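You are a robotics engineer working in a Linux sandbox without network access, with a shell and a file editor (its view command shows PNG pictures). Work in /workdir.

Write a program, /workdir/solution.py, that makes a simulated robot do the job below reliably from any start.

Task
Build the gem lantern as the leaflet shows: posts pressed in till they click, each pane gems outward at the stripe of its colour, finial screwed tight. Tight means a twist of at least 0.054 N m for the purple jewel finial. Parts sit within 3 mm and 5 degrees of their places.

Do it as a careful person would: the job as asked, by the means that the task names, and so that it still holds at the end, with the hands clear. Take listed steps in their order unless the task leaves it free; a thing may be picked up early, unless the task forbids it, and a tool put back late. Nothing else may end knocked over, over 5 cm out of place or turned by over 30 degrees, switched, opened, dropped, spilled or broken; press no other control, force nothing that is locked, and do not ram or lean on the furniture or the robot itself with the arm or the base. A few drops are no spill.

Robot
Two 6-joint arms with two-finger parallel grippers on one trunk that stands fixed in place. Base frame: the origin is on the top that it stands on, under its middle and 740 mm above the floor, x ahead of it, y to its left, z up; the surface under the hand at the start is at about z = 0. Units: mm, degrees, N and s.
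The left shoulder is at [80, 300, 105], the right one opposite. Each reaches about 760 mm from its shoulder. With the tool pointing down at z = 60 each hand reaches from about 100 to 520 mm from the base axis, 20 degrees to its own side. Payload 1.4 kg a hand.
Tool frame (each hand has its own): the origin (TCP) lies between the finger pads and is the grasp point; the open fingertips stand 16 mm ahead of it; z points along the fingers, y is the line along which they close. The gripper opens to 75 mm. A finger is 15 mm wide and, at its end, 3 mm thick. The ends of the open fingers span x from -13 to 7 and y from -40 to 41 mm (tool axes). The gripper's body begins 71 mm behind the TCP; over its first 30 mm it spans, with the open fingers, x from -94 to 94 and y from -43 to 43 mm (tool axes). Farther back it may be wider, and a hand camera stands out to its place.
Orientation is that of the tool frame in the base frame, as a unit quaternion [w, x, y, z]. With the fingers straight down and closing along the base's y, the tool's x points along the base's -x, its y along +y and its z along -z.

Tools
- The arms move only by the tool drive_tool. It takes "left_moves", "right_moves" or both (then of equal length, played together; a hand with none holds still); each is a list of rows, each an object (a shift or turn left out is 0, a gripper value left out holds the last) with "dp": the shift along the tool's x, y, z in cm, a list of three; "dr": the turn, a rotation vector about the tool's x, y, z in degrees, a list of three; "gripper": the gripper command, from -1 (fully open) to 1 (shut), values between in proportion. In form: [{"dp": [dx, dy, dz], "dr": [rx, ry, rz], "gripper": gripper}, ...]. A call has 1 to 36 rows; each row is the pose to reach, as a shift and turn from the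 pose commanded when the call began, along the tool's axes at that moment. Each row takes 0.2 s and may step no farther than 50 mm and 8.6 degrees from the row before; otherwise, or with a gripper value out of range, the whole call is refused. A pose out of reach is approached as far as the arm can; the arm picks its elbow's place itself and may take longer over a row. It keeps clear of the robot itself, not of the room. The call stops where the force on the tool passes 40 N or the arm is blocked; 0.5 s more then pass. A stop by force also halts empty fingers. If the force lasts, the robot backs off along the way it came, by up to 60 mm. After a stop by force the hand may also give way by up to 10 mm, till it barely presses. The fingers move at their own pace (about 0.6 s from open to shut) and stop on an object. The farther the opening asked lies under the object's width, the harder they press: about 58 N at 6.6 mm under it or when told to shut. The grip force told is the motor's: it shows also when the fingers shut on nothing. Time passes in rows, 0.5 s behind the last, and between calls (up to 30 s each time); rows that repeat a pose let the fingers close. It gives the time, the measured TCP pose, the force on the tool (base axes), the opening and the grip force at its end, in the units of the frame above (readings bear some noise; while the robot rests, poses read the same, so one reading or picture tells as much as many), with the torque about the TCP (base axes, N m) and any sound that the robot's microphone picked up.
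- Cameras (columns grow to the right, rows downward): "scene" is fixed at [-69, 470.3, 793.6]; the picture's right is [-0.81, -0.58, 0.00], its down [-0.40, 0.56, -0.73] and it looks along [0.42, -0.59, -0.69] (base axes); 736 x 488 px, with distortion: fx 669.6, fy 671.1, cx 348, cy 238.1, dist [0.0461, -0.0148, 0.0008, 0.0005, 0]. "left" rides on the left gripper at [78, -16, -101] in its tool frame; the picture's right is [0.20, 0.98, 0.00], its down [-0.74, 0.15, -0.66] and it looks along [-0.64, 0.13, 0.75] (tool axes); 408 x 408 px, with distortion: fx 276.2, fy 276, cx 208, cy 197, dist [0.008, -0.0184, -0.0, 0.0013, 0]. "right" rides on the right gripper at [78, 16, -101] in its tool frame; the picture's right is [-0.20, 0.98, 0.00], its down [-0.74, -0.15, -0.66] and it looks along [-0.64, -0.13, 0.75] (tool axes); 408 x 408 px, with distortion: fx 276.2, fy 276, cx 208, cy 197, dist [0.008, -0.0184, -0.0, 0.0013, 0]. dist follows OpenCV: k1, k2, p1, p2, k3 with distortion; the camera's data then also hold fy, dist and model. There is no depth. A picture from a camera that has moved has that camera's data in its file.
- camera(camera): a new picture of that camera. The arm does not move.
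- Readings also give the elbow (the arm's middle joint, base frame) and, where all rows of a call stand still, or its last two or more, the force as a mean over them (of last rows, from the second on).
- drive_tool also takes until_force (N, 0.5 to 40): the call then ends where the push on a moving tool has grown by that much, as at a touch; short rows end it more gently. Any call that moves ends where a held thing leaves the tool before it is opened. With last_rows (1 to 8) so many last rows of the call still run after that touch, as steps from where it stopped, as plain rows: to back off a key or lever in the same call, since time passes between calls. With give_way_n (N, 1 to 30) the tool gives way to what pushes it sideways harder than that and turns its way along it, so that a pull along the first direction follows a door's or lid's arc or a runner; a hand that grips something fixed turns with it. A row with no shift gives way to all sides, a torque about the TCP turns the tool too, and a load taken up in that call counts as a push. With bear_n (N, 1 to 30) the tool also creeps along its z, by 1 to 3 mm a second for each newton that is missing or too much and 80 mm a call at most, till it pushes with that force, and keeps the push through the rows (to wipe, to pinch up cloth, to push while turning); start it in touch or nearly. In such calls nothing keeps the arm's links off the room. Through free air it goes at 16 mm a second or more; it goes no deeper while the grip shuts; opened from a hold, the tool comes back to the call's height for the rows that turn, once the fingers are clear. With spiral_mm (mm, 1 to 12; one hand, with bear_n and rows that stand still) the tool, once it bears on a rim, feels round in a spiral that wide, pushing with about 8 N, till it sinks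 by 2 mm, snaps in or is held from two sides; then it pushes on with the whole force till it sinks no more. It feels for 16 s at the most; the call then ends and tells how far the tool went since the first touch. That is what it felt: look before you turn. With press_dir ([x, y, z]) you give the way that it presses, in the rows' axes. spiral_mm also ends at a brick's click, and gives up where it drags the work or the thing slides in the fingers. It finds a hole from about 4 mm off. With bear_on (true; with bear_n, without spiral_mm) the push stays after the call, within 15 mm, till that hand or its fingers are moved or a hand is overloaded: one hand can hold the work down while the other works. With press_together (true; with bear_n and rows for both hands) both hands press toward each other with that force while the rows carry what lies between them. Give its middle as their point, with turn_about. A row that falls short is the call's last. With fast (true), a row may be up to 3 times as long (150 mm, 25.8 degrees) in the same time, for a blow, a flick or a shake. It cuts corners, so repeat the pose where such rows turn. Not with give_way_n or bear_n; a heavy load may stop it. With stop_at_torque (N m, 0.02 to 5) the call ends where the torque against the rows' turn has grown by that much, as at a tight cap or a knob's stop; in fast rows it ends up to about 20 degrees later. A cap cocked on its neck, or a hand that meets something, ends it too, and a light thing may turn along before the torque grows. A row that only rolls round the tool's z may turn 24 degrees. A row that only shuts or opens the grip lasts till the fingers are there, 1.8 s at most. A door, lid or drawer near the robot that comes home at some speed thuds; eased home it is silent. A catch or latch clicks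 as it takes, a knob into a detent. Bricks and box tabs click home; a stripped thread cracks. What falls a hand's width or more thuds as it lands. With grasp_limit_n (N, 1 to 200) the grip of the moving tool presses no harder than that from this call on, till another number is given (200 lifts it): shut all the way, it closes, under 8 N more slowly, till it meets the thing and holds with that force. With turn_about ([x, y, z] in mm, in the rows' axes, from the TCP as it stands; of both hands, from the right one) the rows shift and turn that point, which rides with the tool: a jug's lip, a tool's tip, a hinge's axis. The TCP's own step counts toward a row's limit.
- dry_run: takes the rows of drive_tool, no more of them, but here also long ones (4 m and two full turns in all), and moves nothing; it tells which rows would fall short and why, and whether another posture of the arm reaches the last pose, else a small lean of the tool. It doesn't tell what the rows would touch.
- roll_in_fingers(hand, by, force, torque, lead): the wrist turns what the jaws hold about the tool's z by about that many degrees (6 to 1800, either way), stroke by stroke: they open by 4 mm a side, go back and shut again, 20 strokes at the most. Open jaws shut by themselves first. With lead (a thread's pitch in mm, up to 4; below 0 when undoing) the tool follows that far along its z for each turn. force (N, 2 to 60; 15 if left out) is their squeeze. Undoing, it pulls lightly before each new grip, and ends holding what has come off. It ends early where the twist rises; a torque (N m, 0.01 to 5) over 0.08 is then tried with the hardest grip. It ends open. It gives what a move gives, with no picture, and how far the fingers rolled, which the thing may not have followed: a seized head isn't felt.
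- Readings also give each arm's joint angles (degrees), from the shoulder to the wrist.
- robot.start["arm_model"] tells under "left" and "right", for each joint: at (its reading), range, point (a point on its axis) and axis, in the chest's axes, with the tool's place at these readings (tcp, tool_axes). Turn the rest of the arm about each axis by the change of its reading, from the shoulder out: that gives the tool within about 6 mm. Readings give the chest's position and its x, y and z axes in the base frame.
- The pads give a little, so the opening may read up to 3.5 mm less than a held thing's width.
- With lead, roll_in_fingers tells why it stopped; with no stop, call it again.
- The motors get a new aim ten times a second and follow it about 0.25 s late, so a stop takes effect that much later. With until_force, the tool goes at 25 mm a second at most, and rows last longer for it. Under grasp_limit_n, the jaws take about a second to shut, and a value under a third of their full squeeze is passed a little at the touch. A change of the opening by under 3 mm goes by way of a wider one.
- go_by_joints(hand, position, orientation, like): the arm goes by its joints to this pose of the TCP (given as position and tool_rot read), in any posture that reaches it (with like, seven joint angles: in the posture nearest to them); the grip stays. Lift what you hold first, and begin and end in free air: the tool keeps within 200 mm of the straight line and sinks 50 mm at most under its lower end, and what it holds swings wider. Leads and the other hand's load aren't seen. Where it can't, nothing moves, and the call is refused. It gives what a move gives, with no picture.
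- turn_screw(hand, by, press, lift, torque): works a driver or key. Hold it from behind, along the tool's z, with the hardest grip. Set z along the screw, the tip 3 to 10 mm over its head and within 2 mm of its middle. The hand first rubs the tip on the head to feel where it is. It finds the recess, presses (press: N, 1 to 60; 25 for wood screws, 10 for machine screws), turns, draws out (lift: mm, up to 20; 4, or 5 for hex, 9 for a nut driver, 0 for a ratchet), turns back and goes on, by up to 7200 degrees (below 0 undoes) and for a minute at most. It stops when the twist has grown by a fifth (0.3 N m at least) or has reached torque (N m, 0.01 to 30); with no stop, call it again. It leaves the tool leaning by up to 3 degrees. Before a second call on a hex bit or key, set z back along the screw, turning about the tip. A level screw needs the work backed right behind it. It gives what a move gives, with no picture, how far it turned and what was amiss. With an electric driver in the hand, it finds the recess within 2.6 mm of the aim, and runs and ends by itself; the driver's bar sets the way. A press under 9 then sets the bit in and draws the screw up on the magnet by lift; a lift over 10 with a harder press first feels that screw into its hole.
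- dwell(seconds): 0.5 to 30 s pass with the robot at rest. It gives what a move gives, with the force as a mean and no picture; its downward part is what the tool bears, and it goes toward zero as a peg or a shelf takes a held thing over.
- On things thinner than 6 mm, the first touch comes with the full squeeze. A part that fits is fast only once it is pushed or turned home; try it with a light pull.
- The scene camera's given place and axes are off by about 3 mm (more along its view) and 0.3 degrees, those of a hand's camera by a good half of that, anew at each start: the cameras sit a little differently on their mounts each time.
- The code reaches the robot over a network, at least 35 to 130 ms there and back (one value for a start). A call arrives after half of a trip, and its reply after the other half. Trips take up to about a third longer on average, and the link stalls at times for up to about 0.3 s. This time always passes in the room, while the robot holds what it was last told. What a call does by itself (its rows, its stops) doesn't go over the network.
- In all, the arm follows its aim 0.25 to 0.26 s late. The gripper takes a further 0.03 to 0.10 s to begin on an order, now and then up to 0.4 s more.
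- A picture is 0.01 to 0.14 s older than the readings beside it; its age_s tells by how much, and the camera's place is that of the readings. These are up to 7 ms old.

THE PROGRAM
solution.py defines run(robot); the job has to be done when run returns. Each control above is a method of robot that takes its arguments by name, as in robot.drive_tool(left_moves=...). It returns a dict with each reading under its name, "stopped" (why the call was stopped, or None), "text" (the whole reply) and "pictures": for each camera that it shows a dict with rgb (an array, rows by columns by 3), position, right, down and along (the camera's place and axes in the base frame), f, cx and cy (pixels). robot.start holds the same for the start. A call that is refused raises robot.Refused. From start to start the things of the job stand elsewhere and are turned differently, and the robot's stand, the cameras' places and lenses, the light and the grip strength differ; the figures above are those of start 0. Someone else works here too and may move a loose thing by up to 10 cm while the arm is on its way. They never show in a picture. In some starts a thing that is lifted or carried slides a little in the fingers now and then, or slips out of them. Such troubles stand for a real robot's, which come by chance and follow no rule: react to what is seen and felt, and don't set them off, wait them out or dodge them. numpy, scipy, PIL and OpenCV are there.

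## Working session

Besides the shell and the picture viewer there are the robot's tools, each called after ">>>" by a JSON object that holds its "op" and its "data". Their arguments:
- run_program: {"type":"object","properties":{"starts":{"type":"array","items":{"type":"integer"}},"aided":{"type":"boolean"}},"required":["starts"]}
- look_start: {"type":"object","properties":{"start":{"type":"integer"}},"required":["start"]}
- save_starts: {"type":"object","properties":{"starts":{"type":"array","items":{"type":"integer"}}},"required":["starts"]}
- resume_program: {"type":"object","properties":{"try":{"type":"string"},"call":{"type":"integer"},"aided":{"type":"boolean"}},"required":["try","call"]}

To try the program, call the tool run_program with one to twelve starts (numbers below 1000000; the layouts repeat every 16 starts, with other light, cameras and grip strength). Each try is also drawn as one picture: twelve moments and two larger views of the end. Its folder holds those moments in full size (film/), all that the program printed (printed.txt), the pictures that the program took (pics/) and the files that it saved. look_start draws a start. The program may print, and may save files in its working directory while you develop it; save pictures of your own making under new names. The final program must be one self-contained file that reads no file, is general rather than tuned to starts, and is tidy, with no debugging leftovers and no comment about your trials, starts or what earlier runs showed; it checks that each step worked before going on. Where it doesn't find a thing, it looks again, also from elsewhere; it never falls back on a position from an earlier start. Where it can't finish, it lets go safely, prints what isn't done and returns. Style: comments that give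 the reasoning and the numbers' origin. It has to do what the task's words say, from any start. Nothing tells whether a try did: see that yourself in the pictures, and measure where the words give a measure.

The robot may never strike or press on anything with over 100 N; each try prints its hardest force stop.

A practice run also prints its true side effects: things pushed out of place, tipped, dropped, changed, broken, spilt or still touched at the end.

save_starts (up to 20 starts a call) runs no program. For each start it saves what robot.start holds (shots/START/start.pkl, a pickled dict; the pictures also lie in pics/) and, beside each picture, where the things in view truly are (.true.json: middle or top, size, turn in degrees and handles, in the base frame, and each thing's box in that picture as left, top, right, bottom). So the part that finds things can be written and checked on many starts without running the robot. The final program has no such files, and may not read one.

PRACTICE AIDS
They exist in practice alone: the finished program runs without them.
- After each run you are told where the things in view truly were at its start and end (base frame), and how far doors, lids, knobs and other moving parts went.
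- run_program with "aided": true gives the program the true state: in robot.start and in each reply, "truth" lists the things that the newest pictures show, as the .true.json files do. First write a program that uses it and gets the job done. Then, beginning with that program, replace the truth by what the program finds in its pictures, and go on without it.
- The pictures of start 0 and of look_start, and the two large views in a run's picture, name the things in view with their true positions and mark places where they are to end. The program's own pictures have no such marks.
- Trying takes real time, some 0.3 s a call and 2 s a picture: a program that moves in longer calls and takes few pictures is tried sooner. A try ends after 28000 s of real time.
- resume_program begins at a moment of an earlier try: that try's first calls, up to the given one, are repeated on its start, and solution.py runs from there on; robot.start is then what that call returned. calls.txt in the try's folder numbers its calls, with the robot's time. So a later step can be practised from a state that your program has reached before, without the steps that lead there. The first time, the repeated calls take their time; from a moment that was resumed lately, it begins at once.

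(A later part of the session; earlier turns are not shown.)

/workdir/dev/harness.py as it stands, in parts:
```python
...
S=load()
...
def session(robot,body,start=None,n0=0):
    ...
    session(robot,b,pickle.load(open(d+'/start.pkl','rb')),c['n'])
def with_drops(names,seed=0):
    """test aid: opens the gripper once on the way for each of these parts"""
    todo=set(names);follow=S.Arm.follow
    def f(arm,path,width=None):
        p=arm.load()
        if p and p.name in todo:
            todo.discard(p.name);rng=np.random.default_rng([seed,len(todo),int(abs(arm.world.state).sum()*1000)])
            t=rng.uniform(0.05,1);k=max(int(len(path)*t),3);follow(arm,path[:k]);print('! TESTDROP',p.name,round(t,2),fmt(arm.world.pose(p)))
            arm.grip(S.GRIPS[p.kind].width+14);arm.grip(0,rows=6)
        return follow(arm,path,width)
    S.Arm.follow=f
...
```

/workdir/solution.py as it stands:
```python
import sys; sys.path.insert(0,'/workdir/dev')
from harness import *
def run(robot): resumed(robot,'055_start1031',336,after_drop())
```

```bash
cd /workdir && cp tmp/solution_054.py solution.py; sed -n 2,3p runs/058_start1031/out.txt | cut -c1-200; sed -n 335,341p runs/058_start1031/calls.txt;  echo; sed -n 335,341p runs/056_start1031/calls.txt; echo; sed -n 335,341p runs/057_start1031/calls.txt; grep -h -B1 -A12 "left the tool" runs/0[0-5]*/out.txt | grep "left the tool\|TRUE" | grep -v TEXT | cut -c1-170 | head -60
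```

```text
337 R grip 3  t636 [ 299.9 -204.4  259.3] F [-0.4 -0.7 -1.4] tz 0.04 w 41.9 g0  
PLAN yellow pane []
335 624.3 s drive_tool
336 626.9 s drive_tool
337 631.8 s drive_tool
338 633.1 s drive_tool
339 634.9 s drive_tool
340 636.1 s drive_tool
341 663.0 s camera

335 624.3 s drive_tool
336 626.9 s drive_tool
337 629.9 s drive_tool
338 631.7 s drive_tool
339 657.4 s camera
340 662.1 s drive_tool
341 662.1 s camera

335 624.3 s drive_tool
336 626.9 s drive_tool
337 631.8 s drive_tool
338 633.2 s drive_tool
339 660.2 s camera
340 662.9 s drive_tool
341 662.9 s camera
   TRUE black lantern roof [ 189. -299.   65.] 162.0 5
305 R hover>travel>follow 19  t522 [ 483.  -380.   187.1] F [ 1.3 -0.1 -0.1] tz -0.06 w 0.1 g41 STOP stopped in row 8 (right hand): the held thing left the tool; the comm
   TRUE black lantern roof [ 193. -254.   38.] 166.0 5
   TRUE black lantern roof [ -34. -272.   66.] 93.0 0
394 R hover>travel>follow 18  t732 [345.4 -79.  245.9] F [0.8 0.7 2.1] tz -0.02 w 0.1 g42 STOP stopped in row 11 (right hand): the held thing left the tool; the commanded
   TRUE black lantern roof [  21. -187.   40.] 124.0 0
102 L seat_post>hover>travel>follow 31  t193 [248.1 304.  323.3] F [-0.7 -0.1 -0.2] tz 0.01 w 0.0 g44 STOP stopped in row 13 (left hand): the held thing left the tool; th
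127 L seat_post>hover>travel>follow 14  t269 [346.2 113.9 200.4] F [ 1.1 -0.8  0.1] tz 0.04 w 0.0 g39 STOP stopped in row 9 (left hand): the held thing left the tool; the
   TRUE purple jewel finial [ -79. -363.   53.] 160.0 0
343 R seat_finial>hover>travel>follow 19  t592 [317.6 -85.  201.6] F [-0.3 -0.1 -1.3] tz 0.03 w 0.2 g0 STOP stopped in row 11 (right hand): the held thing left the tool; 
   TRUE purple jewel finial [ -26. -280.   25.] 175.0 0
   TRUE black lantern plinth [-3.  9. 21.] -93.0 0
205 L put_back>hover>travel>follow 13  t367 [258.3 166.2 143.3] F [ 1.4 -1.   1.2] tz -0.02 w 0.0 g40 STOP stopped in row 13 (left hand): the held thing left the tool; th
   TRUE black lantern roof [ -91. -242.   67.] -41.0 0
324 R hover>travel>follow 16  t612 [ 297.1 -369.6  204.7] F [ 1.2 -0.5  1.9] tz -0.02 w 0.0 g42 STOP stopped in row 8 (right hand): the held thing left the tool; the comm
   TRUE black lantern roof [ -72. -233.   40.] -38.0 0
   TRUE yellow gem pane [ 93. 189.  92.] -90.0 3
280 L seat_pane>hover>travel>follow 31  t606 [381.3 134.  134.2] F [-1.5  0.7 -1.2] tz 0.04 w 0.0 g37 STOP stopped in row 11 (left hand): the held thing left the tool; th
   TRUE yellow gem pane [ 30. 210.  11.] -67.0 90
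   TRUE purple jewel finial [  -3. -367.   52.] 126.0 0
352 R seat_finial>hover>travel>follow 20  t647 [ 350.7 -298.9  209.6] F [-0.8 -0.6 -1.1] tz -0.02 w 0.3 g0 STOP stopped in row 13 (right hand): the held thing left the to
   TRUE purple jewel finial [  45. -208.   25.] 100.0 0
355 R lift>bring 10  t709 [ 195.4 -317.7   88.7] F [-0.   0.4 -1.4] tz 0.03 w 0.1 g42 STOP stopped in row 10 (right hand): the held thing left the tool; the commanded pos
   TRUE purple jewel finial [   2. -363.   51.] 45.0 0
371 R seat_finial>hover>travel>follow 20  t699 [ 381.1 -390.2  154.7] F [ 1.4 -1.2  0.6] tz -0.01 w 3.7 g0 STOP stopped in row 10 (right hand): the held thing left the to
   TRUE purple jewel finial [  42. -304.   25.] 51.0 0
```

```bash
cd /workdir && python3 - <<'E'
s=open('dev/harness.py').read()
s=s.replace("def with_drops(names,seed=0):","def with_drops(names,seed=0,span=(0.05,1)):").replace("todo=set(names);follow","todo=list(names);follow").replace("todo.discard(p.name)","todo.remove(p.name)").replace("t=rng.uniform(0.05,1)","t=rng.uniform(*span)")
open('dev/harness.py','w').write(s)
E
cat > solution.py <<E
import sys; sys.path.insert(0,'/workdir/dev')
from harness import *
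def run(robot):
    with_drops(['finial']*3,1,(0.15,0.7)); session(robot,S.run)
E
```

```text
(no output)
```

>>> {"op": "run_program", "data": {"starts": [1031,400,401,402,403,404,405,406,408,410,413,414], "aided": true}}

```text
start 1031: the program ran to its end; ended at 1213 s after 632 calls; force stops 0; side effects: none; picture: runs/059_start1031/film.png
truly, at the start (base frame, mm): battery candle middle [252.0, -677.0, 29.0], turned 60.0 degrees; blue gem pane middle [403.0, 105.0, 58.0], turned -90.0 degrees; yellow gem pane middle [403.0, -15.0, 58.0], turned -90.0 degrees; green gem pane middle [403.0, -395.0, 58.0], turned -90.0 degrees; red gem pane middle [403.0, -515.0, 58.0], turned -90.0 degrees; black lantern roof middle [196.0, -509.0, 38.0], turned -156.0 degrees; grooved corner post middle [260.0, 110.0, 70.0], turned -90.0 degrees; grooved corner post middle [260.0, 60.0, 70.0], turned -90.0 degrees; grooved corner post middle [260.0, 10.0, 70.0], turned -90.0 degrees; grooved corner post middle [260.0, -40.0, 70.0], turned -90.0 degrees; purple jewel finial middle [311.0, -569.0, 25.0], turned 45.0 degrees; white washing basket middle [415.0, 340.0, 30.0], turned -90.0 degrees; pink t-shirt middle [314.0, 335.0, 36.0], its own corners (two of the hem, then the upper outer ends) [[307.0, 399.0, 5.0], [294.0, 367.0, 6.0], [333.0, 257.0, 5.0], [282.0, 413.0, 6.0]], the middle of its top edge [346.0, 394.0, 37.0], 20% lying open; black lantern plinth middle [310.0, -205.0, 21.0], turned -90.0 degrees; lantern project board middle [345.0, -205.0, 16.0], turned -90.0 degrees; yellow t-shirt middle [558.0, 335.0, 36.0], its own corners (two of the hem, then the upper outer ends) [[551.0, 399.0, 5.0], [538.0, 367.0, 6.0], [577.0, 257.0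, 5.0], [526.0, 413.0, 6.0]], the middle of its top edge [590.0, 394.0, 37.0], 20% lying open
truly, at the end (base frame, mm): blue gem pane middle [356.0, -205.0, 82.0], turned 90.0 degrees; red gem pane middle [264.0, -205.0, 82.0], turned -90.0 degrees; black lantern roof middle [310.0, -205.0, 156.0], turned -1.0 degrees; grooved corner post middle [265.0, -160.0, 77.0], turned 180.0 degrees; grooved corner post middle [355.0, -160.0, 77.0], turned -179.0 degrees; grooved corner post middle [265.0, -250.0, 77.0], turned 180.0 degrees; purple jewel finial middle [310.0, -205.0, 195.0], turned 160.0 degrees; pink t-shirt middle [314.0, 335.0, 36.0], its own corners (two of the hem, then the upper outer ends) [[307.0, 399.0, 5.0], [294.0, 367.0, 6.0], [333.0, 257.0, 5.0], [282.0, 413.0, 6.0]], the middle of its top edge [346.0, 394.0, 37.0], 20% lying open; white washing basket middle [415.0, 340.0, 30.0], turned -90.0 degrees; black lantern plinth middle [310.0, -205.0, 21.0], turned -90.0 degrees; lantern project board middle [345.0, -205.0, 16.0], turned -90.0 degrees; yellow t-shirt middle [558.0, 335.0, 36.0], its own corners (two of the hem, then the upper outer ends) [[551.0, 399.0, 5.0], [538.0, 367.0, 6.0], [577.0, 257.0, 5.0], [526.0, 413.0, 6.0]], the middle of its top edge [590.0, 394.0, 37.0], 20% lying open
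356 Lost the finial; looking for it
383 Lost the finial; looking for it
400 Lost the finial; looking for it
426 Lost the finial; looking for it
630 The finial bears a twist of 0.21 N m
632 Done: the lantern is built
calls 632 real 1214 cpu 108

start 400: the program ran to its end; ended at 1110 s after 544 calls; force stops 0; side effects: none; picture: runs/059_start400/film.png
truly, at the start (base frame, mm): battery candle middle [415.0, -174.0, 38.0], turned 106.0 degrees; blue gem pane middle [403.0, 105.0, 58.0], turned -90.0 degrees; yellow gem pane middle [403.0, -15.0, 58.0], turned -90.0 degrees; green gem pane middle [403.0, -395.0, 58.0], turned -90.0 degrees; red gem pane middle [403.0, -515.0, 58.0], turned -90.0 degrees; black lantern roof middle [219.0, -448.0, 40.0], turned -41.0 degrees; grooved corner post middle [260.0, 110.0, 70.0], turned -90.0 degrees; grooved corner post middle [260.0, 60.0, 70.0], turned -90.0 degrees; grooved corner post middle [260.0, 10.0, 70.0], turned -90.0 degrees; grooved corner post middle [260.0, -40.0, 70.0], turned -90.0 degrees; purple jewel finial middle [236.0, -593.0, 25.0], turned 171.0 degrees; white washing basket middle [415.0, 340.0, 30.0], turned -90.0 degrees; pink t-shirt middle [314.0, 335.0, 36.0], its own corners (two of the hem, then the upper outer ends) [[307.0, 399.0, 5.0], [294.0, 367.0, 6.0], [333.0, 257.0, 5.0], [282.0, 413.0, 6.0]], the middle of its top edge [346.0, 394.0, 37.0], 20% lying open; black lantern plinth middle [310.0, -205.0, 21.0], turned -90.0 degrees; lantern project board middle [345.0, -205.0, 16.0], turned -90.0 degrees; yellow t-shirt middle [558.0, 335.0, 36.0], its own corners (two of the hem, then the upper outer ends) [[551.0, 399.0, 5.0], [538.0, 367.0, 6.0],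 [577.0, 257.0, 5.0], [526.0, 413.0, 6.0]], the middle of its top edge [590.0, 394.0, 37.0], 20% lying open
truly, at the end (base frame, mm): blue gem pane middle [356.0, -206.0, 82.0], turned 90.0 degrees; yellow gem pane middle [310.0, -160.0, 82.0], turned 179.0 degrees; red gem pane middle [264.0, -206.0, 82.0], turned -90.0 degrees; black lantern roof middle [310.0, -205.0, 156.0], turned -1.0 degrees; grooved corner post middle [265.0, -160.0, 77.0], turned 0.0 degrees; grooved corner post middle [355.0, -160.0, 77.0], turned -1.0 degrees; grooved corner post middle [265.0, -250.0, 77.0], turned 179.0 degrees; purple jewel finial middle [310.0, -205.0, 195.0], turned 172.0 degrees; pink t-shirt middle [314.0, 335.0, 36.0], its own corners (two of the hem, then the upper outer ends) [[307.0, 399.0, 5.0], [294.0, 367.0, 6.0], [333.0, 257.0, 5.0], [282.0, 413.0, 6.0]], the middle of its top edge [346.0, 394.0, 37.0], 20% lying open; black lantern plinth middle [310.0, -205.0, 21.0], turned -90.0 degrees; white washing basket middle [415.0, 340.0, 30.0], turned -90.0 degrees; lantern project board middle [345.0, -205.0, 16.0], turned -90.0 degrees; yellow t-shirt middle [558.0, 335.0, 36.0], its own corners (two of the hem, then the upper outer ends) [[551.0, 399.0, 5.0], [538.0, 367.0, 6.0], [577.0, 257.0, 5.0], [526.0, 413.0, 6.0]], the middle of its top edge [590.0, 394.0, 37.0], 20% lying open
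358 Lost the finial; looking for it
383 Lost the finial; looking for it
410 Lost the finial; looking for it
542 The finial bears a twist of 0.18 N m
544 Done: the lantern is built
calls 544 real 1082 cpu 86

start 401: the program ran to its end; ended at 3090 s after 1278 calls; force stops 0; side effects: none; picture: runs/059_start401/film.png
truly, at the start (base frame, mm): battery candle middle [426.0, -183.0, 38.0], turned 34.0 degrees; blue gem pane middle [403.0, 105.0, 58.0], turned -90.0 degrees; yellow gem pane middle [403.0, -15.0, 58.0], turned -90.0 degrees; green gem pane middle [403.0, -395.0, 58.0], turned -90.0 degrees; red gem pane middle [403.0, -515.0, 58.0], turned -90.0 degrees; black lantern roof middle [164.0, -487.0, 37.0], turned -64.0 degrees; grooved corner post middle [260.0, 110.0, 70.0], turned -90.0 degrees; grooved corner post middle [260.0, 60.0, 70.0], turned -90.0 degrees; grooved corner post middle [260.0, 10.0, 70.0], turned -90.0 degrees; grooved corner post middle [260.0, -40.0, 70.0], turned -90.0 degrees; purple jewel finial middle [307.0, -572.0, 25.0], turned 126.0 degrees; white washing basket middle [415.0, 340.0, 30.0], turned -90.0 degrees; pink t-shirt middle [314.0, 335.0, 36.0], its own corners (two of the hem, then the upper outer ends) [[307.0, 399.0, 5.0], [294.0, 367.0, 6.0], [333.0, 257.0, 5.0], [282.0, 413.0, 6.0]], the middle of its top edge [346.0, 394.0, 37.0], 20% lying open; black lantern plinth middle [310.0, -205.0, 21.0], turned -90.0 degrees; lantern project board middle [345.0, -205.0, 16.0], turned -90.0 degrees; yellow t-shirt middle [558.0, 335.0, 36.0], its own corners (two of the hem, then the upper outer ends) [[551.0, 399.0, 5.0], [538.0, 367.0, 6.0], [577.0, 257.0, 5.0], [526.0, 413.0, 6.0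]], the middle of its top edge [590.0, 394.0, 37.0], 20% lying open
truly, at the end (base frame, mm): battery candle middle [307.0, -199.0, 54.0], turned -129.0 degrees; blue gem pane middle [354.0, -200.0, 82.0], turned 90.0 degrees; yellow gem pane middle [308.0, -154.0, 82.0], turned 180.0 degrees; green gem pane middle [308.0, -246.0, 82.0], turned 0.0 degrees; red gem pane middle [262.0, -200.0, 82.0], turned -90.0 degrees; black lantern roof middle [193.0, -469.0, 27.0], turned 81.0 degrees; grooved corner post middle [263.0, -155.0, 77.0], turned -179.0 degrees; grooved corner post middle [353.0, -155.0, 77.0], turned -1.0 degrees; grooved corner post middle [263.0, -245.0, 77.0], turned 180.0 degrees; grooved corner post middle [353.0, -245.0, 77.0], turned -179.0 degrees; purple jewel finial middle [330.0, -226.0, 46.0], turned -8.0 degrees; pink t-shirt middle [314.0, 335.0, 36.0], its own corners (two of the hem, then the upper outer ends) [[307.0, 399.0, 5.0], [294.0, 367.0, 6.0], [333.0, 257.0, 5.0], [282.0, 413.0, 6.0]], the middle of its top edge [346.0, 394.0, 37.0], 20% lying open; black lantern plinth middle [308.0, -200.0, 21.0], turned -90.0 degrees; white washing basket middle [415.0, 340.0, 30.0], turned -90.0 degrees; lantern project board middle [345.0, -202.0, 16.0], turned -90.0 degrees
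345 Lost the finial; looking for it
373 Lost the finial; looking for it
400 Lost the finial; looking for it
419 Lost the finial; looking for it
638 The finial is nowhere to be seen
853 The finial is nowhere to be seen
1066 The finial is nowhere to be seen
1277 The finial is nowhere to be seen
1277 Gave up: the finial is nowhere to be seen
1278 Not done: finial
calls 1278 real 2054 cpu 189

start 402: the program ran to its end; ended at 792 s after 401 calls; force stops 0; side effects: none; picture: runs/059_start402/film.png
truly, at the start (base frame, mm): battery candle middle [421.0, -270.0, 38.0], turned 31.0 degrees; blue gem pane middle [403.0, 105.0, 58.0], turned -90.0 degrees; yellow gem pane middle [403.0, -15.0, 58.0], turned -90.0 degrees; green gem pane middle [403.0, -395.0, 58.0], turned -90.0 degrees; red gem pane middle [403.0, -515.0, 58.0], turned -90.0 degrees; black lantern roof middle [302.0, -390.0, 40.0], turned -81.0 degrees; grooved corner post middle [260.0, 110.0, 70.0], turned -90.0 degrees; grooved corner post middle [260.0, 60.0, 70.0], turned -90.0 degrees; grooved corner post middle [260.0, 10.0, 70.0], turned -90.0 degrees; grooved corner post middle [260.0, -40.0, 70.0], turned -90.0 degrees; purple jewel finial middle [301.0, -552.0, 25.0], turned -172.0 degrees; white washing basket middle [415.0, 340.0, 30.0], turned -90.0 degrees; pink t-shirt middle [314.0, 335.0, 36.0], its own corners (two of the hem, then the upper outer ends) [[307.0, 399.0, 5.0], [294.0, 367.0, 6.0], [333.0, 257.0, 5.0], [282.0, 413.0, 6.0]], the middle of its top edge [346.0, 394.0, 37.0], 20% lying open; yellow t-shirt middle [558.0, 335.0, 36.0], its own corners (two of the hem, then the upper outer ends) [[551.0, 399.0, 5.0], [538.0, 367.0, 6.0],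 [577.0, 257.0, 5.0], [526.0, 413.0, 6.0]], the middle of its top edge [590.0, 394.0, 37.0], 20% lying open; black lantern plinth middle [310.0, -205.0, 21.0], turned -90.0 degrees; lantern project board middle [345.0, -205.0, 16.0], turned -90.0 degrees
truly, at the end (base frame, mm): blue gem pane middle [355.0, -205.0, 82.0], turned 90.0 degrees; red gem pane middle [264.0, -205.0, 82.0], turned -90.0 degrees; black lantern roof middle [309.0, -206.0, 156.0], turned -90.0 degrees; grooved corner post middle [264.0, -160.0, 77.0], turned 0.0 degrees; grooved corner post middle [264.0, -250.0, 77.0], turned 179.0 degrees; purple jewel finial middle [410.0, -325.0, 22.0], turned 136.0 degrees; pink t-shirt middle [314.0, 335.0, 36.0], its own corners (two of the hem, then the upper outer ends) [[307.0, 399.0, 5.0], [294.0, 367.0, 6.0], [333.0, 257.0, 5.0], [282.0, 413.0, 6.0]], the middle of its top edge [346.0, 394.0, 37.0], 20% lying open; black lantern plinth middle [309.0, -205.0, 21.0], turned -90.0 degrees; white washing basket middle [415.0, 340.0, 30.0], turned -90.0 degrees; lantern project board middle [345.0, -205.0, 16.0], turned -90.0 degrees
355 Lost the finial; looking for it
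386 Lost the finial; looking for it
397 Neither hand can take the finial to its place
398 Neither hand can take the finial to its place
399 Neither hand can take the finial to its place
400 Neither hand can take the finial to its place
400 Gave up: neither hand can take the finial to its place
401 Not done: finial
calls 401 real 825 cpu 100

start 403: the program ran to its end; ended at 951 s after 467 calls; force stops 0; side effects: none; picture: runs/059_start403/film.png
truly, at the start (base frame, mm): battery candle middle [198.0, -141.0, 33.0], turned -179.0 degrees; blue gem pane middle [403.0, 205.0, 58.0], turned -90.0 degrees; yellow gem pane middle [403.0, 85.0, 58.0], turned -90.0 degrees; green gem pane middle [403.0, -295.0, 58.0], turned -90.0 degrees; red gem pane middle [403.0, -415.0, 58.0], turned -90.0 degrees; black lantern roof middle [194.0, -317.0, 38.0], turned -13.0 degrees; grooved corner post middle [260.0, 210.0, 70.0], turned -90.0 degrees; grooved corner post middle [260.0, 160.0, 70.0], turned -90.0 degrees; grooved corner post middle [260.0, 110.0, 70.0], turned -90.0 degrees; grooved corner post middle [260.0, 60.0, 70.0], turned -90.0 degrees; purple jewel finial middle [259.0, -582.0, 13.0], turned 2.0 degrees; white washing basket middle [415.0, 440.0, 30.0], turned -90.0 degrees; pink t-shirt middle [314.0, 435.0, 36.0], its own corners (two of the hem, then the upper outer ends) [[307.0, 499.0, 5.0], [294.0, 467.0, 6.0], [333.0, 357.0, 5.0], [282.0, 513.0, 6.0]], the middle of its top edge [346.0, 494.0, 37.0], 20% lying open; yellow t-shirt middle [558.0, 435.0, 36.0], its own corners (two of the hem, then the upper outer ends) [[551.0, 499.0, 5.0], [538.0, 467.0, 6.0], [577.0, 357.0, 5.0], [526.0, 513.0, 6.0]], the middle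 of its top edge [590.0, 494.0, 37.0], 20% lying open; black lantern plinth middle [310.0, -105.0, 21.0], turned -90.0 degrees; lantern project board middle [345.0, -105.0, 16.0], turned -90.0 degrees
truly, at the end (base frame, mm): red gem pane middle [263.0, -104.0, 82.0], turned -91.0 degrees; black lantern roof middle [309.0, -104.0, 156.0], turned -90.0 degrees; grooved corner post middle [264.0, -60.0, 77.0], turned -179.0 degrees; grooved corner post middle [264.0, -150.0, 77.0], turned -180.0 degrees; purple jewel finial middle [298.0, 121.0, 22.0], turned -180.0 degrees; pink t-shirt middle [314.0, 435.0, 36.0], its own corners (two of the hem, then the upper outer ends) [[307.0, 499.0, 5.0], [294.0, 467.0, 6.0], [333.0, 357.0, 5.0], [282.0, 513.0, 6.0]], the middle of its top edge [346.0, 494.0, 37.0], 20% lying open; white washing basket middle [415.0, 440.0, 30.0], turned -90.0 degrees; black lantern plinth middle [309.0, -105.0, 21.0], turned -90.0 degrees
401 Lost the finial; looking for it
428 Lost the finial; looking for it
454 Lost the finial; looking for it
463 Neither hand can take the finial to its place
464 Neither hand can take the finial to its place
465 Neither hand can take the finial to its place
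466 Neither hand can take the finial to its place
466 Gave up: neither hand can take the finial to its place
467 Not done: finial
calls 467 real 957 cpu 146

start 404: the program ran to its end; ended at 1206 s after 570 calls; force stops 0; side effects: none; picture: runs/059_start404/film.png
truly, at the start (base frame, mm): battery candle middle [334.0, -20.0, 38.0], turned -102.0 degrees; blue gem pane middle [403.0, 405.0, 58.0], turned -90.0 degrees; yellow gem pane middle [403.0, 285.0, 58.0], turned -90.0 degrees; green gem pane middle [403.0, -95.0, 58.0], turned -90.0 degrees; red gem pane middle [403.0, -215.0, 58.0], turned -90.0 degrees; black lantern roof middle [285.0, -150.0, 40.0], turned -90.0 degrees; grooved corner post middle [260.0, 410.0, 70.0], turned -90.0 degrees; grooved corner post middle [260.0, 360.0, 70.0], turned -90.0 degrees; grooved corner post middle [260.0, 310.0, 70.0], turned -90.0 degrees; grooved corner post middle [260.0, 260.0, 70.0], turned -90.0 degrees; purple jewel finial middle [230.0, -269.0, 25.0], turned 161.0 degrees; black lantern plinth middle [310.0, 95.0, 21.0], turned -90.0 degrees; lantern project board middle [345.0, 95.0, 16.0], turned -90.0 degrees; gem lantern leaflet middle [633.0, 200.0, 133.0], turned -97.0 degrees; pink t-shirt middle [314.0, 635.0, 36.0], its own corners (two of the hem, then the upper outer ends) [[307.0, 699.0, 5.0], [294.0, 667.0, 6.0], [333.0, 557.0, 5.0], [282.0, 713.0, 6.0]], the middle of its top edge [346.0, 694.0, 37.0], 20% lying open; white washing basket middle [415.0, 640.0, 30.0], turned -90.0 degrees
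truly, at the end (base frame, mm): green gem pane middle [310.0, 49.0, 82.0], turned 1.0 degrees; red gem pane middle [264.0, 96.0, 82.0], turned -91.0 degrees; black lantern roof middle [310.0, 95.0, 156.0], turned -91.0 degrees; grooved corner post middle [265.0, 140.0, 77.0], turned -90.0 degrees; grooved corner post middle [265.0, 50.0, 77.0], turned 180.0 degrees; grooved corner post middle [355.0, 50.0, 77.0], turned -90.0 degrees; purple jewel finial middle [310.0, 95.0, 195.0], turned 39.0 degrees; pink t-shirt middle [314.0, 635.0, 36.0], its own corners (two of the hem, then the upper outer ends) [[307.0, 699.0, 5.0], [294.0, 667.0, 6.0], [333.0, 557.0, 5.0], [282.0, 713.0, 6.0]], the middle of its top edge [346.0, 694.0, 37.0], 20% lying open; black lantern plinth middle [310.0, 95.0, 21.0], turned -90.0 degrees; lantern project board middle [345.0, 95.0, 16.0], turned -90.0 degrees; white washing basket middle [415.0, 640.0, 30.0], turned -90.0 degrees
297 Lost the roof; looking for it
349 Lost the finial; looking for it
378 Lost the finial; looking for it
402 Lost the finial; looking for it
568 The finial bears a twist of 0.12 N m
570 Done: the lantern is built
calls 570 real 1101 cpu 97

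start 405: the program ran to its end; ended at 786 s after 392 calls; force stops 0; side effects: none; picture: runs/059_start405/film.png
truly, at the start (base frame, mm): battery candle middle [300.0, -109.0, 38.0], turned 178.0 degrees; blue gem pane middle [403.0, 355.0, 58.0], turned -90.0 degrees; yellow gem pane middle [403.0, 235.0, 58.0], turned -90.0 degrees; green gem pane middle [403.0, -145.0, 58.0], turned -90.0 degrees; red gem pane middle [403.0, -265.0, 58.0], turned -90.0 degrees; black lantern roof middle [277.0, -227.0, 40.0], turned 93.0 degrees; grooved corner post middle [260.0, 360.0, 70.0], turned -90.0 degrees; grooved corner post middle [260.0, 310.0, 70.0], turned -90.0 degrees; grooved corner post middle [260.0, 260.0, 70.0], turned -90.0 degrees; grooved corner post middle [260.0, 210.0, 70.0], turned -90.0 degrees; purple jewel finial middle [314.0, -338.0, 25.0], turned -116.0 degrees; lantern project board middle [345.0, 45.0, 16.0], turned -90.0 degrees; black lantern plinth middle [310.0, 45.0, 21.0], turned -90.0 degrees; white washing basket middle [415.0, 590.0, 30.0], turned -90.0 degrees; pink t-shirt middle [314.0, 585.0, 36.0], its own corners (two of the hem, then the upper outer ends) [[307.0, 649.0, 5.0], [294.0, 617.0, 6.0], [333.0, 507.0, 5.0], [282.0, 663.0, 6.0]], the middle of its top edge [346.0, 644.0, 37.0], 20% lying open; gem lantern leaflet middle [614.0, 45.0, 133.0], turned -86.0 degrees
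truly, at the end (base frame, mm): red gem pane middle [264.0, 45.0, 82.0], turned -90.0 degrees; black lantern roof middle [310.0, 46.0, 156.0], turned 0.0 degrees; grooved corner post middle [265.0, 90.0, 77.0], turned -180.0 degrees; grooved corner post middle [265.0, 0.0, 77.0], turned 179.0 degrees; grooved corner post middle [355.0, 0.0, 77.0], turned -90.0 degrees; purple jewel finial middle [379.0, -125.0, 22.0], turned -171.0 degrees; pink t-shirt middle [314.0, 585.0, 36.0], its own corners (two of the hem, then the upper outer ends) [[307.0, 649.0, 5.0], [294.0, 617.0, 6.0], [333.0, 507.0, 5.0], [282.0, 663.0, 6.0]], the middle of its top edge [346.0, 644.0, 37.0], 20% lying open; white washing basket middle [415.0, 590.0, 30.0], turned -90.0 degrees
330 Lost the finial; looking for it
355 Lost the finial; looking for it
379 Lost the finial; looking for it
388 Neither hand can take the finial to its place
389 Neither hand can take the finial to its place
390 Neither hand can take the finial to its place
391 Neither hand can take the finial to its place
391 Gave up: neither hand can take the finial to its place
392 Not done: finial
calls 392 real 822 cpu 105

start 406: the program ran to its end; ended at 1084 s after 497 calls; force stops 0; side effects: none; picture: runs/059_start406/film.png
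truly, at the start (base frame, mm): battery candle middle [406.0, -172.0, 38.0], turned 97.0 degrees; blue gem pane middle [353.0, 455.0, 58.0], turned -90.0 degrees; yellow gem pane middle [353.0, 335.0, 58.0], turned -90.0 degrees; green gem pane middle [353.0, -45.0, 58.0], turned -90.0 degrees; red gem pane middle [353.0, -165.0, 58.0], turned -90.0 degrees; black lantern roof middle [243.0, -51.0, 40.0], turned -107.0 degrees; grooved corner post middle [210.0, 460.0, 70.0], turned -90.0 degrees; grooved corner post middle [210.0, 410.0, 70.0], turned -90.0 degrees; grooved corner post middle [210.0, 360.0, 70.0], turned -90.0 degrees; grooved corner post middle [210.0, 310.0, 70.0], turned -90.0 degrees; purple jewel finial middle [243.0, -247.0, 25.0], turned -46.0 degrees; pink t-shirt middle [264.0, 685.0, 36.0], its own corners (two of the hem, then the upper outer ends) [[257.0, 749.0, 5.0], [244.0, 717.0, 6.0], [283.0, 607.0, 5.0], [232.0, 763.0, 6.0]], the middle of its top edge [296.0, 744.0, 37.0], 20% lying open; white washing basket middle [365.0, 690.0, 30.0], turned -90.0 degrees; yellow t-shirt middle [508.0, 685.0, 36.0], its own corners (two of the hem, then the upper outer ends) [[501.0, 749.0, 5.0], [488.0, 717.0, 6.0], [527.0, 607.0, 5.0], [476.0, 763.0, 6.0]], the middle of its top edge [540.0, 744.0, 37.0], 20% lying open; black lantern plinth middle [260.0, 145.0, 21.0], turned -90.0 degrees; lantern project board middle [295.0, 145.0, 16.0], turned -90.0 degrees
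truly, at the end (base frame, mm): green gem pane middle [260.0, 100.0, 82.0], turned 0.0 degrees; red gem pane middle [214.0, 146.0, 82.0], turned -90.0 degrees; black lantern roof middle [260.0, 145.0, 156.0], turned -91.0 degrees; grooved corner post middle [215.0, 191.0, 77.0], turned -180.0 degrees; grooved corner post middle [215.0, 101.0, 77.0], turned 180.0 degrees; grooved corner post middle [305.0, 100.0, 77.0], turned -91.0 degrees; purple jewel finial middle [260.0, 145.0, 195.0], turned 17.0 degrees; black lantern plinth middle [260.0, 145.0, 21.0], turned -90.0 degrees; lantern project board middle [295.0, 145.0, 16.0], turned -90.0 degrees; pink t-shirt middle [264.0, 685.0, 36.0], its own corners (two of the hem, then the upper outer ends) [[257.0, 749.0, 5.0], [244.0, 717.0, 6.0], [283.0, 607.0, 5.0], [232.0, 763.0, 6.0]], the middle of its top edge [296.0, 744.0, 37.0], 20% lying open
305 Lost the finial; looking for it
329 Lost the finial; looking for it
353 Lost the finial; looking for it
495 The finial bears a twist of 0.13 N m
497 Done: the lantern is built
calls 497 real 1026 cpu 97

start 408: the program ran to its end; ended at 1283 s after 672 calls; force stops 0; side effects: none; picture: runs/059_start408/film.png
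truly, at the start (base frame, mm): battery candle middle [417.0, -162.0, 38.0], turned -175.0 degrees; blue gem pane middle [403.0, 105.0, 58.0], turned -90.0 degrees; yellow gem pane middle [403.0, -15.0, 58.0], turned -90.0 degrees; green gem pane middle [403.0, -395.0, 58.0], turned -90.0 degrees; red gem pane middle [403.0, -515.0, 58.0], turned -90.0 degrees; black lantern roof middle [189.0, -377.0, 38.0], turned 100.0 degrees; grooved corner post middle [260.0, 110.0, 70.0], turned -90.0 degrees; grooved corner post middle [260.0, 60.0, 70.0], turned -90.0 degrees; grooved corner post middle [260.0, 10.0, 70.0], turned -90.0 degrees; grooved corner post middle [260.0, -40.0, 70.0], turned -90.0 degrees; purple jewel finial middle [189.0, -584.0, 16.0], turned -33.0 degrees; white washing basket middle [415.0, 340.0, 30.0], turned -90.0 degrees; pink t-shirt middle [314.0, 335.0, 36.0], its own corners (two of the hem, then the upper outer ends) [[307.0, 399.0, 5.0], [294.0, 367.0, 6.0], [333.0, 257.0, 5.0], [282.0, 413.0, 6.0]], the middle of its top edge [346.0, 394.0, 37.0], 20% lying open; black lantern plinth middle [310.0, -205.0, 21.0], turned -90.0 degrees; lantern project board middle [345.0, -205.0, 16.0], turned -90.0 degrees; yellow t-shirt middle [558.0, 335.0, 36.0], its own corners (two of the hem, then the upper outer ends) [[551.0, 399.0, 5.0], [538.0, 367.0, 6.0], [577.0, 257.0, 5.0], [526.0, 413.0, 6.0]], the middle of its top edge [590.0, 394.0, 37.0], 20% lying open
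truly, at the end (base frame, mm): red gem pane middle [264.0, -205.0, 82.0], turned -90.0 degrees; black lantern roof middle [310.0, -205.0, 156.0], turned 179.0 degrees; grooved corner post middle [265.0, -160.0, 77.0], turned 0.0 degrees; grooved corner post middle [265.0, -250.0, 77.0], turned 180.0 degrees; purple jewel finial middle [310.0, -205.0, 195.0], turned 68.0 degrees; pink t-shirt middle [314.0, 335.0, 36.0], its own corners (two of the hem, then the upper outer ends) [[307.0, 399.0, 5.0], [294.0, 367.0, 6.0], [333.0, 257.0, 5.0], [282.0, 413.0, 6.0]], the middle of its top edge [346.0, 394.0, 37.0], 20% lying open; white washing basket middle [415.0, 340.0, 30.0], turned -90.0 degrees; black lantern plinth middle [310.0, -205.0, 21.0], turned -90.0 degrees; lantern project board middle [345.0, -205.0, 16.0], turned -90.0 degrees; yellow t-shirt middle [558.0, 335.0, 36.0], its own corners (two of the hem, then the upper outer ends) [[551.0, 399.0, 5.0], [538.0, 367.0, 6.0], [577.0, 257.0, 5.0], [526.0, 413.0, 6.0]], the middle of its top edge [590.0, 394.0, 37.0], 20% lying open
352 Lost the finial; looking for it
361 The right hand finds no clear way
376 Lost the finial; looking for it
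401 Lost the finial; looking for it
670 The finial bears a twist of 0.20 N m
672 Done: the lantern is built
calls 672 real 1269 cpu 129

start 410: the program ran to its end; ended at 1873 s after 886 calls; force stops 0; side effects: none; picture: runs/059_start410/film.png
truly, at the start (base frame, mm): battery candle middle [438.0, -303.0, 38.0], turned 157.0 degrees; blue gem pane middle [403.0, 105.0, 58.0], turned -90.0 degrees; yellow gem pane middle [403.0, -15.0, 58.0], turned -90.0 degrees; green gem pane middle [403.0, -395.0, 58.0], turned -90.0 degrees; red gem pane middle [403.0, -515.0, 58.0], turned -90.0 degrees; black lantern roof middle [198.0, -379.0, 38.0], turned -163.0 degrees; grooved corner post middle [260.0, 110.0, 70.0], turned -90.0 degrees; grooved corner post middle [260.0, 60.0, 70.0], turned -90.0 degrees; grooved corner post middle [260.0, 10.0, 70.0], turned -90.0 degrees; grooved corner post middle [260.0, -40.0, 70.0], turned -90.0 degrees; purple jewel finial middle [292.0, -683.0, 13.0], turned -7.0 degrees; white washing basket middle [415.0, 340.0, 30.0], turned -90.0 degrees; pink t-shirt middle [314.0, 335.0, 36.0], its own corners (two of the hem, then the upper outer ends) [[307.0, 399.0, 5.0], [294.0, 367.0, 6.0], [333.0, 257.0, 5.0], [282.0, 413.0, 6.0]], the middle of its top edge [346.0, 394.0, 37.0], 20% lying open; black lantern plinth middle [310.0, -205.0, 21.0], turned -90.0 degrees; lantern project board middle [345.0, -205.0, 16.0], turned -90.0 degrees; yellow t-shirt middle [558.0, 335.0, 36.0], its own corners (two of the hem, then the upper outer ends) [[551.0, 399.0, 5.0], [538.0, 367.0, 6.0], [577.0, 257.0, 5.0], [526.0, 413.0, 6.0]], the middle of its top edge [590.0, 394.0, 37.0], 20% lying open
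truly, at the end (base frame, mm): yellow gem pane middle [311.0, -160.0, 82.0], turned 180.0 degrees; red gem pane middle [265.0, -205.0, 82.0], turned -91.0 degrees; black lantern roof middle [310.0, -206.0, 156.0], turned -90.0 degrees; grooved corner post middle [265.0, -161.0, 77.0], turned -180.0 degrees; grooved corner post middle [355.0, -161.0, 77.0], turned -180.0 degrees; grooved corner post middle [265.0, -251.0, 77.0], turned 180.0 degrees; purple jewel finial middle [310.0, -206.0, 195.0], turned -96.0 degrees; pink t-shirt middle [314.0, 335.0, 36.0], its own corners (two of the hem, then the upper outer ends) [[307.0, 399.0, 5.0], [294.0, 367.0, 6.0], [333.0, 257.0, 5.0], [282.0, 413.0, 6.0]], the middle of its top edge [346.0, 394.0, 37.0], 20% lying open; white washing basket middle [415.0, 340.0, 30.0], turned -90.0 degrees; black lantern plinth middle [310.0, -206.0, 21.0], turned -90.0 degrees; lantern project board middle [345.0, -205.0, 16.0], turned -90.0 degrees; yellow t-shirt middle [558.0, 335.0, 36.0], its own corners (two of the hem, then the upper outer ends) [[551.0, 399.0, 5.0], [538.0, 367.0, 6.0], [577.0, 257.0, 5.0], [526.0, 413.0, 6.0]], the middle of its top edge [590.0, 394.0, 37.0], 20% lying open
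417 The red pane doesn't go in
567 The red pane doesn't go in
691 Lost the finial; looking for it
721 Lost the finial; looking for it
745 Lost the finial; looking for it
884 The finial bears a twist of 0.19 N m
886 Done: the lantern is built
calls 886 real 1799 cpu 150

start 413: the program ran to its end; ended at 1287 s after 594 calls; force stops 0; side effects: none; picture: runs/059_start413/film.png
truly, at the start (base frame, mm): battery candle middle [234.0, -187.0, 38.0], turned 142.0 degrees; blue gem pane middle [403.0, 255.0, 58.0], turned -90.0 degrees; yellow gem pane middle [403.0, 135.0, 58.0], turned -90.0 degrees; green gem pane middle [403.0, -245.0, 58.0], turned -90.0 degrees; red gem pane middle [403.0, -365.0, 58.0], turned -90.0 degrees; black lantern roof middle [239.0, -346.0, 40.0], turned 17.0 degrees; grooved corner post middle [260.0, 260.0, 70.0], turned -90.0 degrees; grooved corner post middle [260.0, 210.0, 70.0], turned -90.0 degrees; grooved corner post middle [260.0, 160.0, 70.0], turned -90.0 degrees; grooved corner post middle [260.0, 110.0, 70.0], turned -90.0 degrees; purple jewel finial middle [303.0, -501.0, 16.0], turned 171.0 degrees; white washing basket middle [415.0, 490.0, 30.0], turned -90.0 degrees; pink t-shirt middle [314.0, 485.0, 36.0], its own corners (two of the hem, then the upper outer ends) [[307.0, 549.0, 5.0], [294.0, 517.0, 6.0], [333.0, 407.0, 5.0], [282.0, 563.0, 6.0]], the middle of its top edge [346.0, 544.0, 37.0], 20% lying open; yellow t-shirt middle [558.0, 485.0, 36.0], its own corners (two of the hem, then the upper outer ends) [[551.0, 549.0, 5.0], [538.0, 517.0, 6.0], [577.0, 407.0, 5.0], [526.0, 563.0, 6.0]], the middle of its top edge [590.0, 544.0, 37.0], 20% lying open; black lantern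 plinth middle [310.0, -55.0, 21.0], turned -90.0 degrees; lantern project board middle [345.0, -55.0, 16.0], turned -90.0 degrees
truly, at the end (base frame, mm): battery candle middle [309.0, -55.0, 54.0], turned 38.0 degrees; blue gem pane middle [356.0, -55.0, 82.0], turned 90.0 degrees; yellow gem pane middle [310.0, -9.0, 82.0], turned 180.0 degrees; green gem pane middle [310.0, -101.0, 82.0], turned 0.0 degrees; red gem pane middle [264.0, -55.0, 82.0], turned -91.0 degrees; black lantern roof middle [310.0, -55.0, 156.0], turned 179.0 degrees; grooved corner post middle [265.0, -10.0, 77.0], turned -180.0 degrees; grooved corner post middle [355.0, -10.0, 77.0], turned -90.0 degrees; grooved corner post middle [265.0, -100.0, 77.0], turned 179.0 degrees; grooved corner post middle [355.0, -100.0, 77.0], turned -1.0 degrees; purple jewel finial middle [310.0, -55.0, 195.0], turned -150.0 degrees; pink t-shirt middle [314.0, 485.0, 36.0], its own corners (two of the hem, then the upper outer ends) [[307.0, 549.0, 5.0], [294.0, 517.0, 6.0], [333.0, 407.0, 5.0], [282.0, 563.0, 6.0]], the middle of its top edge [346.0, 544.0, 37.0], 20% lying open; white washing basket middle [415.0, 490.0, 30.0], turned -90.0 degrees; black lantern plinth middle [310.0, -55.0, 21.0], turned -90.0 degrees
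363 Lost the finial; looking for it
391 Lost the finial; looking for it
414 Lost the finial; looking for it
437 Lost the finial; looking for it
592 The finial bears a twist of 0.16 N m
594 Done: the lantern is built
calls 594 real 1267 cpu 153

start 414: the program ran to its end; ended at 1174 s after 551 calls; force stops 0; side effects: none; picture: runs/059_start414/film.png
truly, at the start (base frame, mm): battery candle middle [89.0, -108.0, 29.0], turned 103.0 degrees; blue gem pane middle [403.0, 205.0, 58.0], turned -90.0 degrees; yellow gem pane middle [403.0, 85.0, 58.0], turned -90.0 degrees; green gem pane middle [403.0, -295.0, 58.0], turned -90.0 degrees; red gem pane middle [403.0, -415.0, 58.0], turned -90.0 degrees; black lantern roof middle [196.0, -378.0, 38.0], turned 91.0 degrees; grooved corner post middle [260.0, 210.0, 70.0], turned -90.0 degrees; grooved corner post middle [260.0, 160.0, 70.0], turned -90.0 degrees; grooved corner post middle [260.0, 110.0, 70.0], turned -90.0 degrees; grooved corner post middle [260.0, 60.0, 70.0], turned -90.0 degrees; purple jewel finial middle [369.0, -458.0, 25.0], turned 124.0 degrees; white washing basket middle [415.0, 440.0, 30.0], turned -90.0 degrees; pink t-shirt middle [314.0, 435.0, 36.0], its own corners (two of the hem, then the upper outer ends) [[307.0, 499.0, 5.0], [294.0, 467.0, 6.0], [333.0, 357.0, 5.0], [282.0, 513.0, 6.0]], the middle of its top edge [346.0, 494.0, 37.0], 20% lying open; yellow t-shirt middle [558.0, 435.0, 36.0], its own corners (two of the hem, then the upper outer ends) [[551.0, 499.0, 5.0], [538.0, 467.0, 6.0], [577.0, 357.0, 5.0], [526.0, 513.0, 6.0]], the middle of its top edge [590.0, 494.0, 37.0], 20% lying open; black lantern plinth middle [310.0, -105.0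, 21.0], turned -90.0 degrees; lantern project board middle [345.0, -105.0, 16.0], turned -90.0 degrees
truly, at the end (base frame, mm): blue gem pane middle [355.0, -106.0, 82.0], turned 90.0 degrees; yellow gem pane middle [310.0, -59.0, 82.0], turned 180.0 degrees; green gem pane middle [309.0, -152.0, 82.0], turned 0.0 degrees; red gem pane middle [264.0, -105.0, 82.0], turned -91.0 degrees; black lantern roof middle [309.0, -105.0, 156.0], turned -1.0 degrees; grooved corner post middle [265.0, -60.0, 77.0], turned 179.0 degrees; grooved corner post middle [355.0, -60.0, 77.0], turned -90.0 degrees; grooved corner post middle [264.0, -150.0, 77.0], turned 180.0 degrees; grooved corner post middle [354.0, -150.0, 77.0], turned 179.0 degrees; purple jewel finial middle [309.0, -105.0, 195.0], turned 126.0 degrees; pink t-shirt middle [314.0, 435.0, 36.0], its own corners (two of the hem, then the upper outer ends) [[307.0, 499.0, 5.0], [294.0, 467.0, 6.0], [333.0, 357.0, 5.0], [282.0, 513.0, 6.0]], the middle of its top edge [346.0, 494.0, 37.0], 20% lying open; white washing basket middle [415.0, 440.0, 30.0], turned -90.0 degrees; black lantern plinth middle [309.0, -105.0, 21.0], turned -90.0 degrees; yellow t-shirt middle [558.0, 435.0, 36.0], its own corners (two of the hem, then the upper outer ends) [[551.0, 499.0, 5.0], [538.0, 467.0, 6.0], [577.0, 357.0, 5.0], [526.0, 513.0, 6.0]], the middle of its top edge [590.0, 494.0, 37.0], 20% lying open
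359 Lost the finial; looking for it
383 Lost the finial; looking for it
411 Lost the finial; looking for it
549 The finial bears a twist of 0.16 N m
551 Done: the lantern is built
calls 551 real 1178 cpu 125
```

```bash
cd /workdir; ls; ls src dev | head -150; wc -l src/*.py; ls runs | tail -30
```

```text
dev
frozen
pics
runs
shots
solution.py
src
start0
tmp
dev:
__pycache__
ck.py
dg.py
e30.py
e31.py
e32.py
e40.py
e41.py
e42.py
e43.py
e44.py
e60.py
e61.py
e62.py
e63.py
e64.py
e70.py
e71.py
e72.py
e73.py
e80.py
e81.py
ed.py
ex.py
harness.py
k.py
lg.sh
lib.py
mont.py
mv.py
show.py
sl.sh
t1.py
t10.py
t11.py
t12.py
t13.py
t14.py
t15.py
t16.py
t17.py
t18.py
t19.py
t2.py
t20.py
t21.py
t22.py
t23.py
t3.py
t30.py
t31.py
t32.py
t33.py
t34.py
t35.py
t36.py
t36b.py
t37.py
t38.py
t39.py
t4.py
t40.py
t41.py
t42.py
t43.py
t44.py
t45.py
t46.py
t47.py
t48.py
t49.py
t5.py
t50.py
t51.py
t52.py
t6.py
t60.py
t61.py
t62.py
t63.py
t64.py
t65.py
t66.py
t67.py
t68.py
t69.py
t7.py
t70.py
t71.py
t72.py
t73.py
t74.py
t75.py
t76.py
t77.py
t78.py
t79.py
t8.py
t80.py
t81.py
t82.py
t83.py
t84.py
t85.py
t86.py
t9.py
t90.py
t91.py
tr.sh
use.sh
v.py
variants.py

src:
00_head.py
10_geom.py
20_shapes.py
30_vision.py
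40_world.py
50_room.py
60_arm.py
70_find.py
75_scout.py
80_plan.py
85_handle.py
90_screw.py
95_run.py
    19 src/00_head.py
   140 src/10_geom.py
   168 src/20_shapes.py
   184 src/30_vision.py
   319 src/40_world.py
   121 src/50_room.py
   239 src/60_arm.py
   219 src/70_find.py
   272 src/75_scout.py
   170 src/80_plan.py
   348 src/85_handle.py
   139 src/90_screw.py
   106 src/95_run.py
  2444 total
054_start1028
054_start1029
054_start1030
054_start1031
054_start1032
054_start1033
054_start1034
054_start1035
054_start1036
054_start1037
054_start1038
054_start1039
055_start1028
055_start1031
055_start1034
056_start1031
057_start1031
058_start1031
059_start1031
059_start400
059_start401
059_start402
059_start403
059_start404
059_start405
059_start406
059_start408
059_start410
059_start413
059_start414
```

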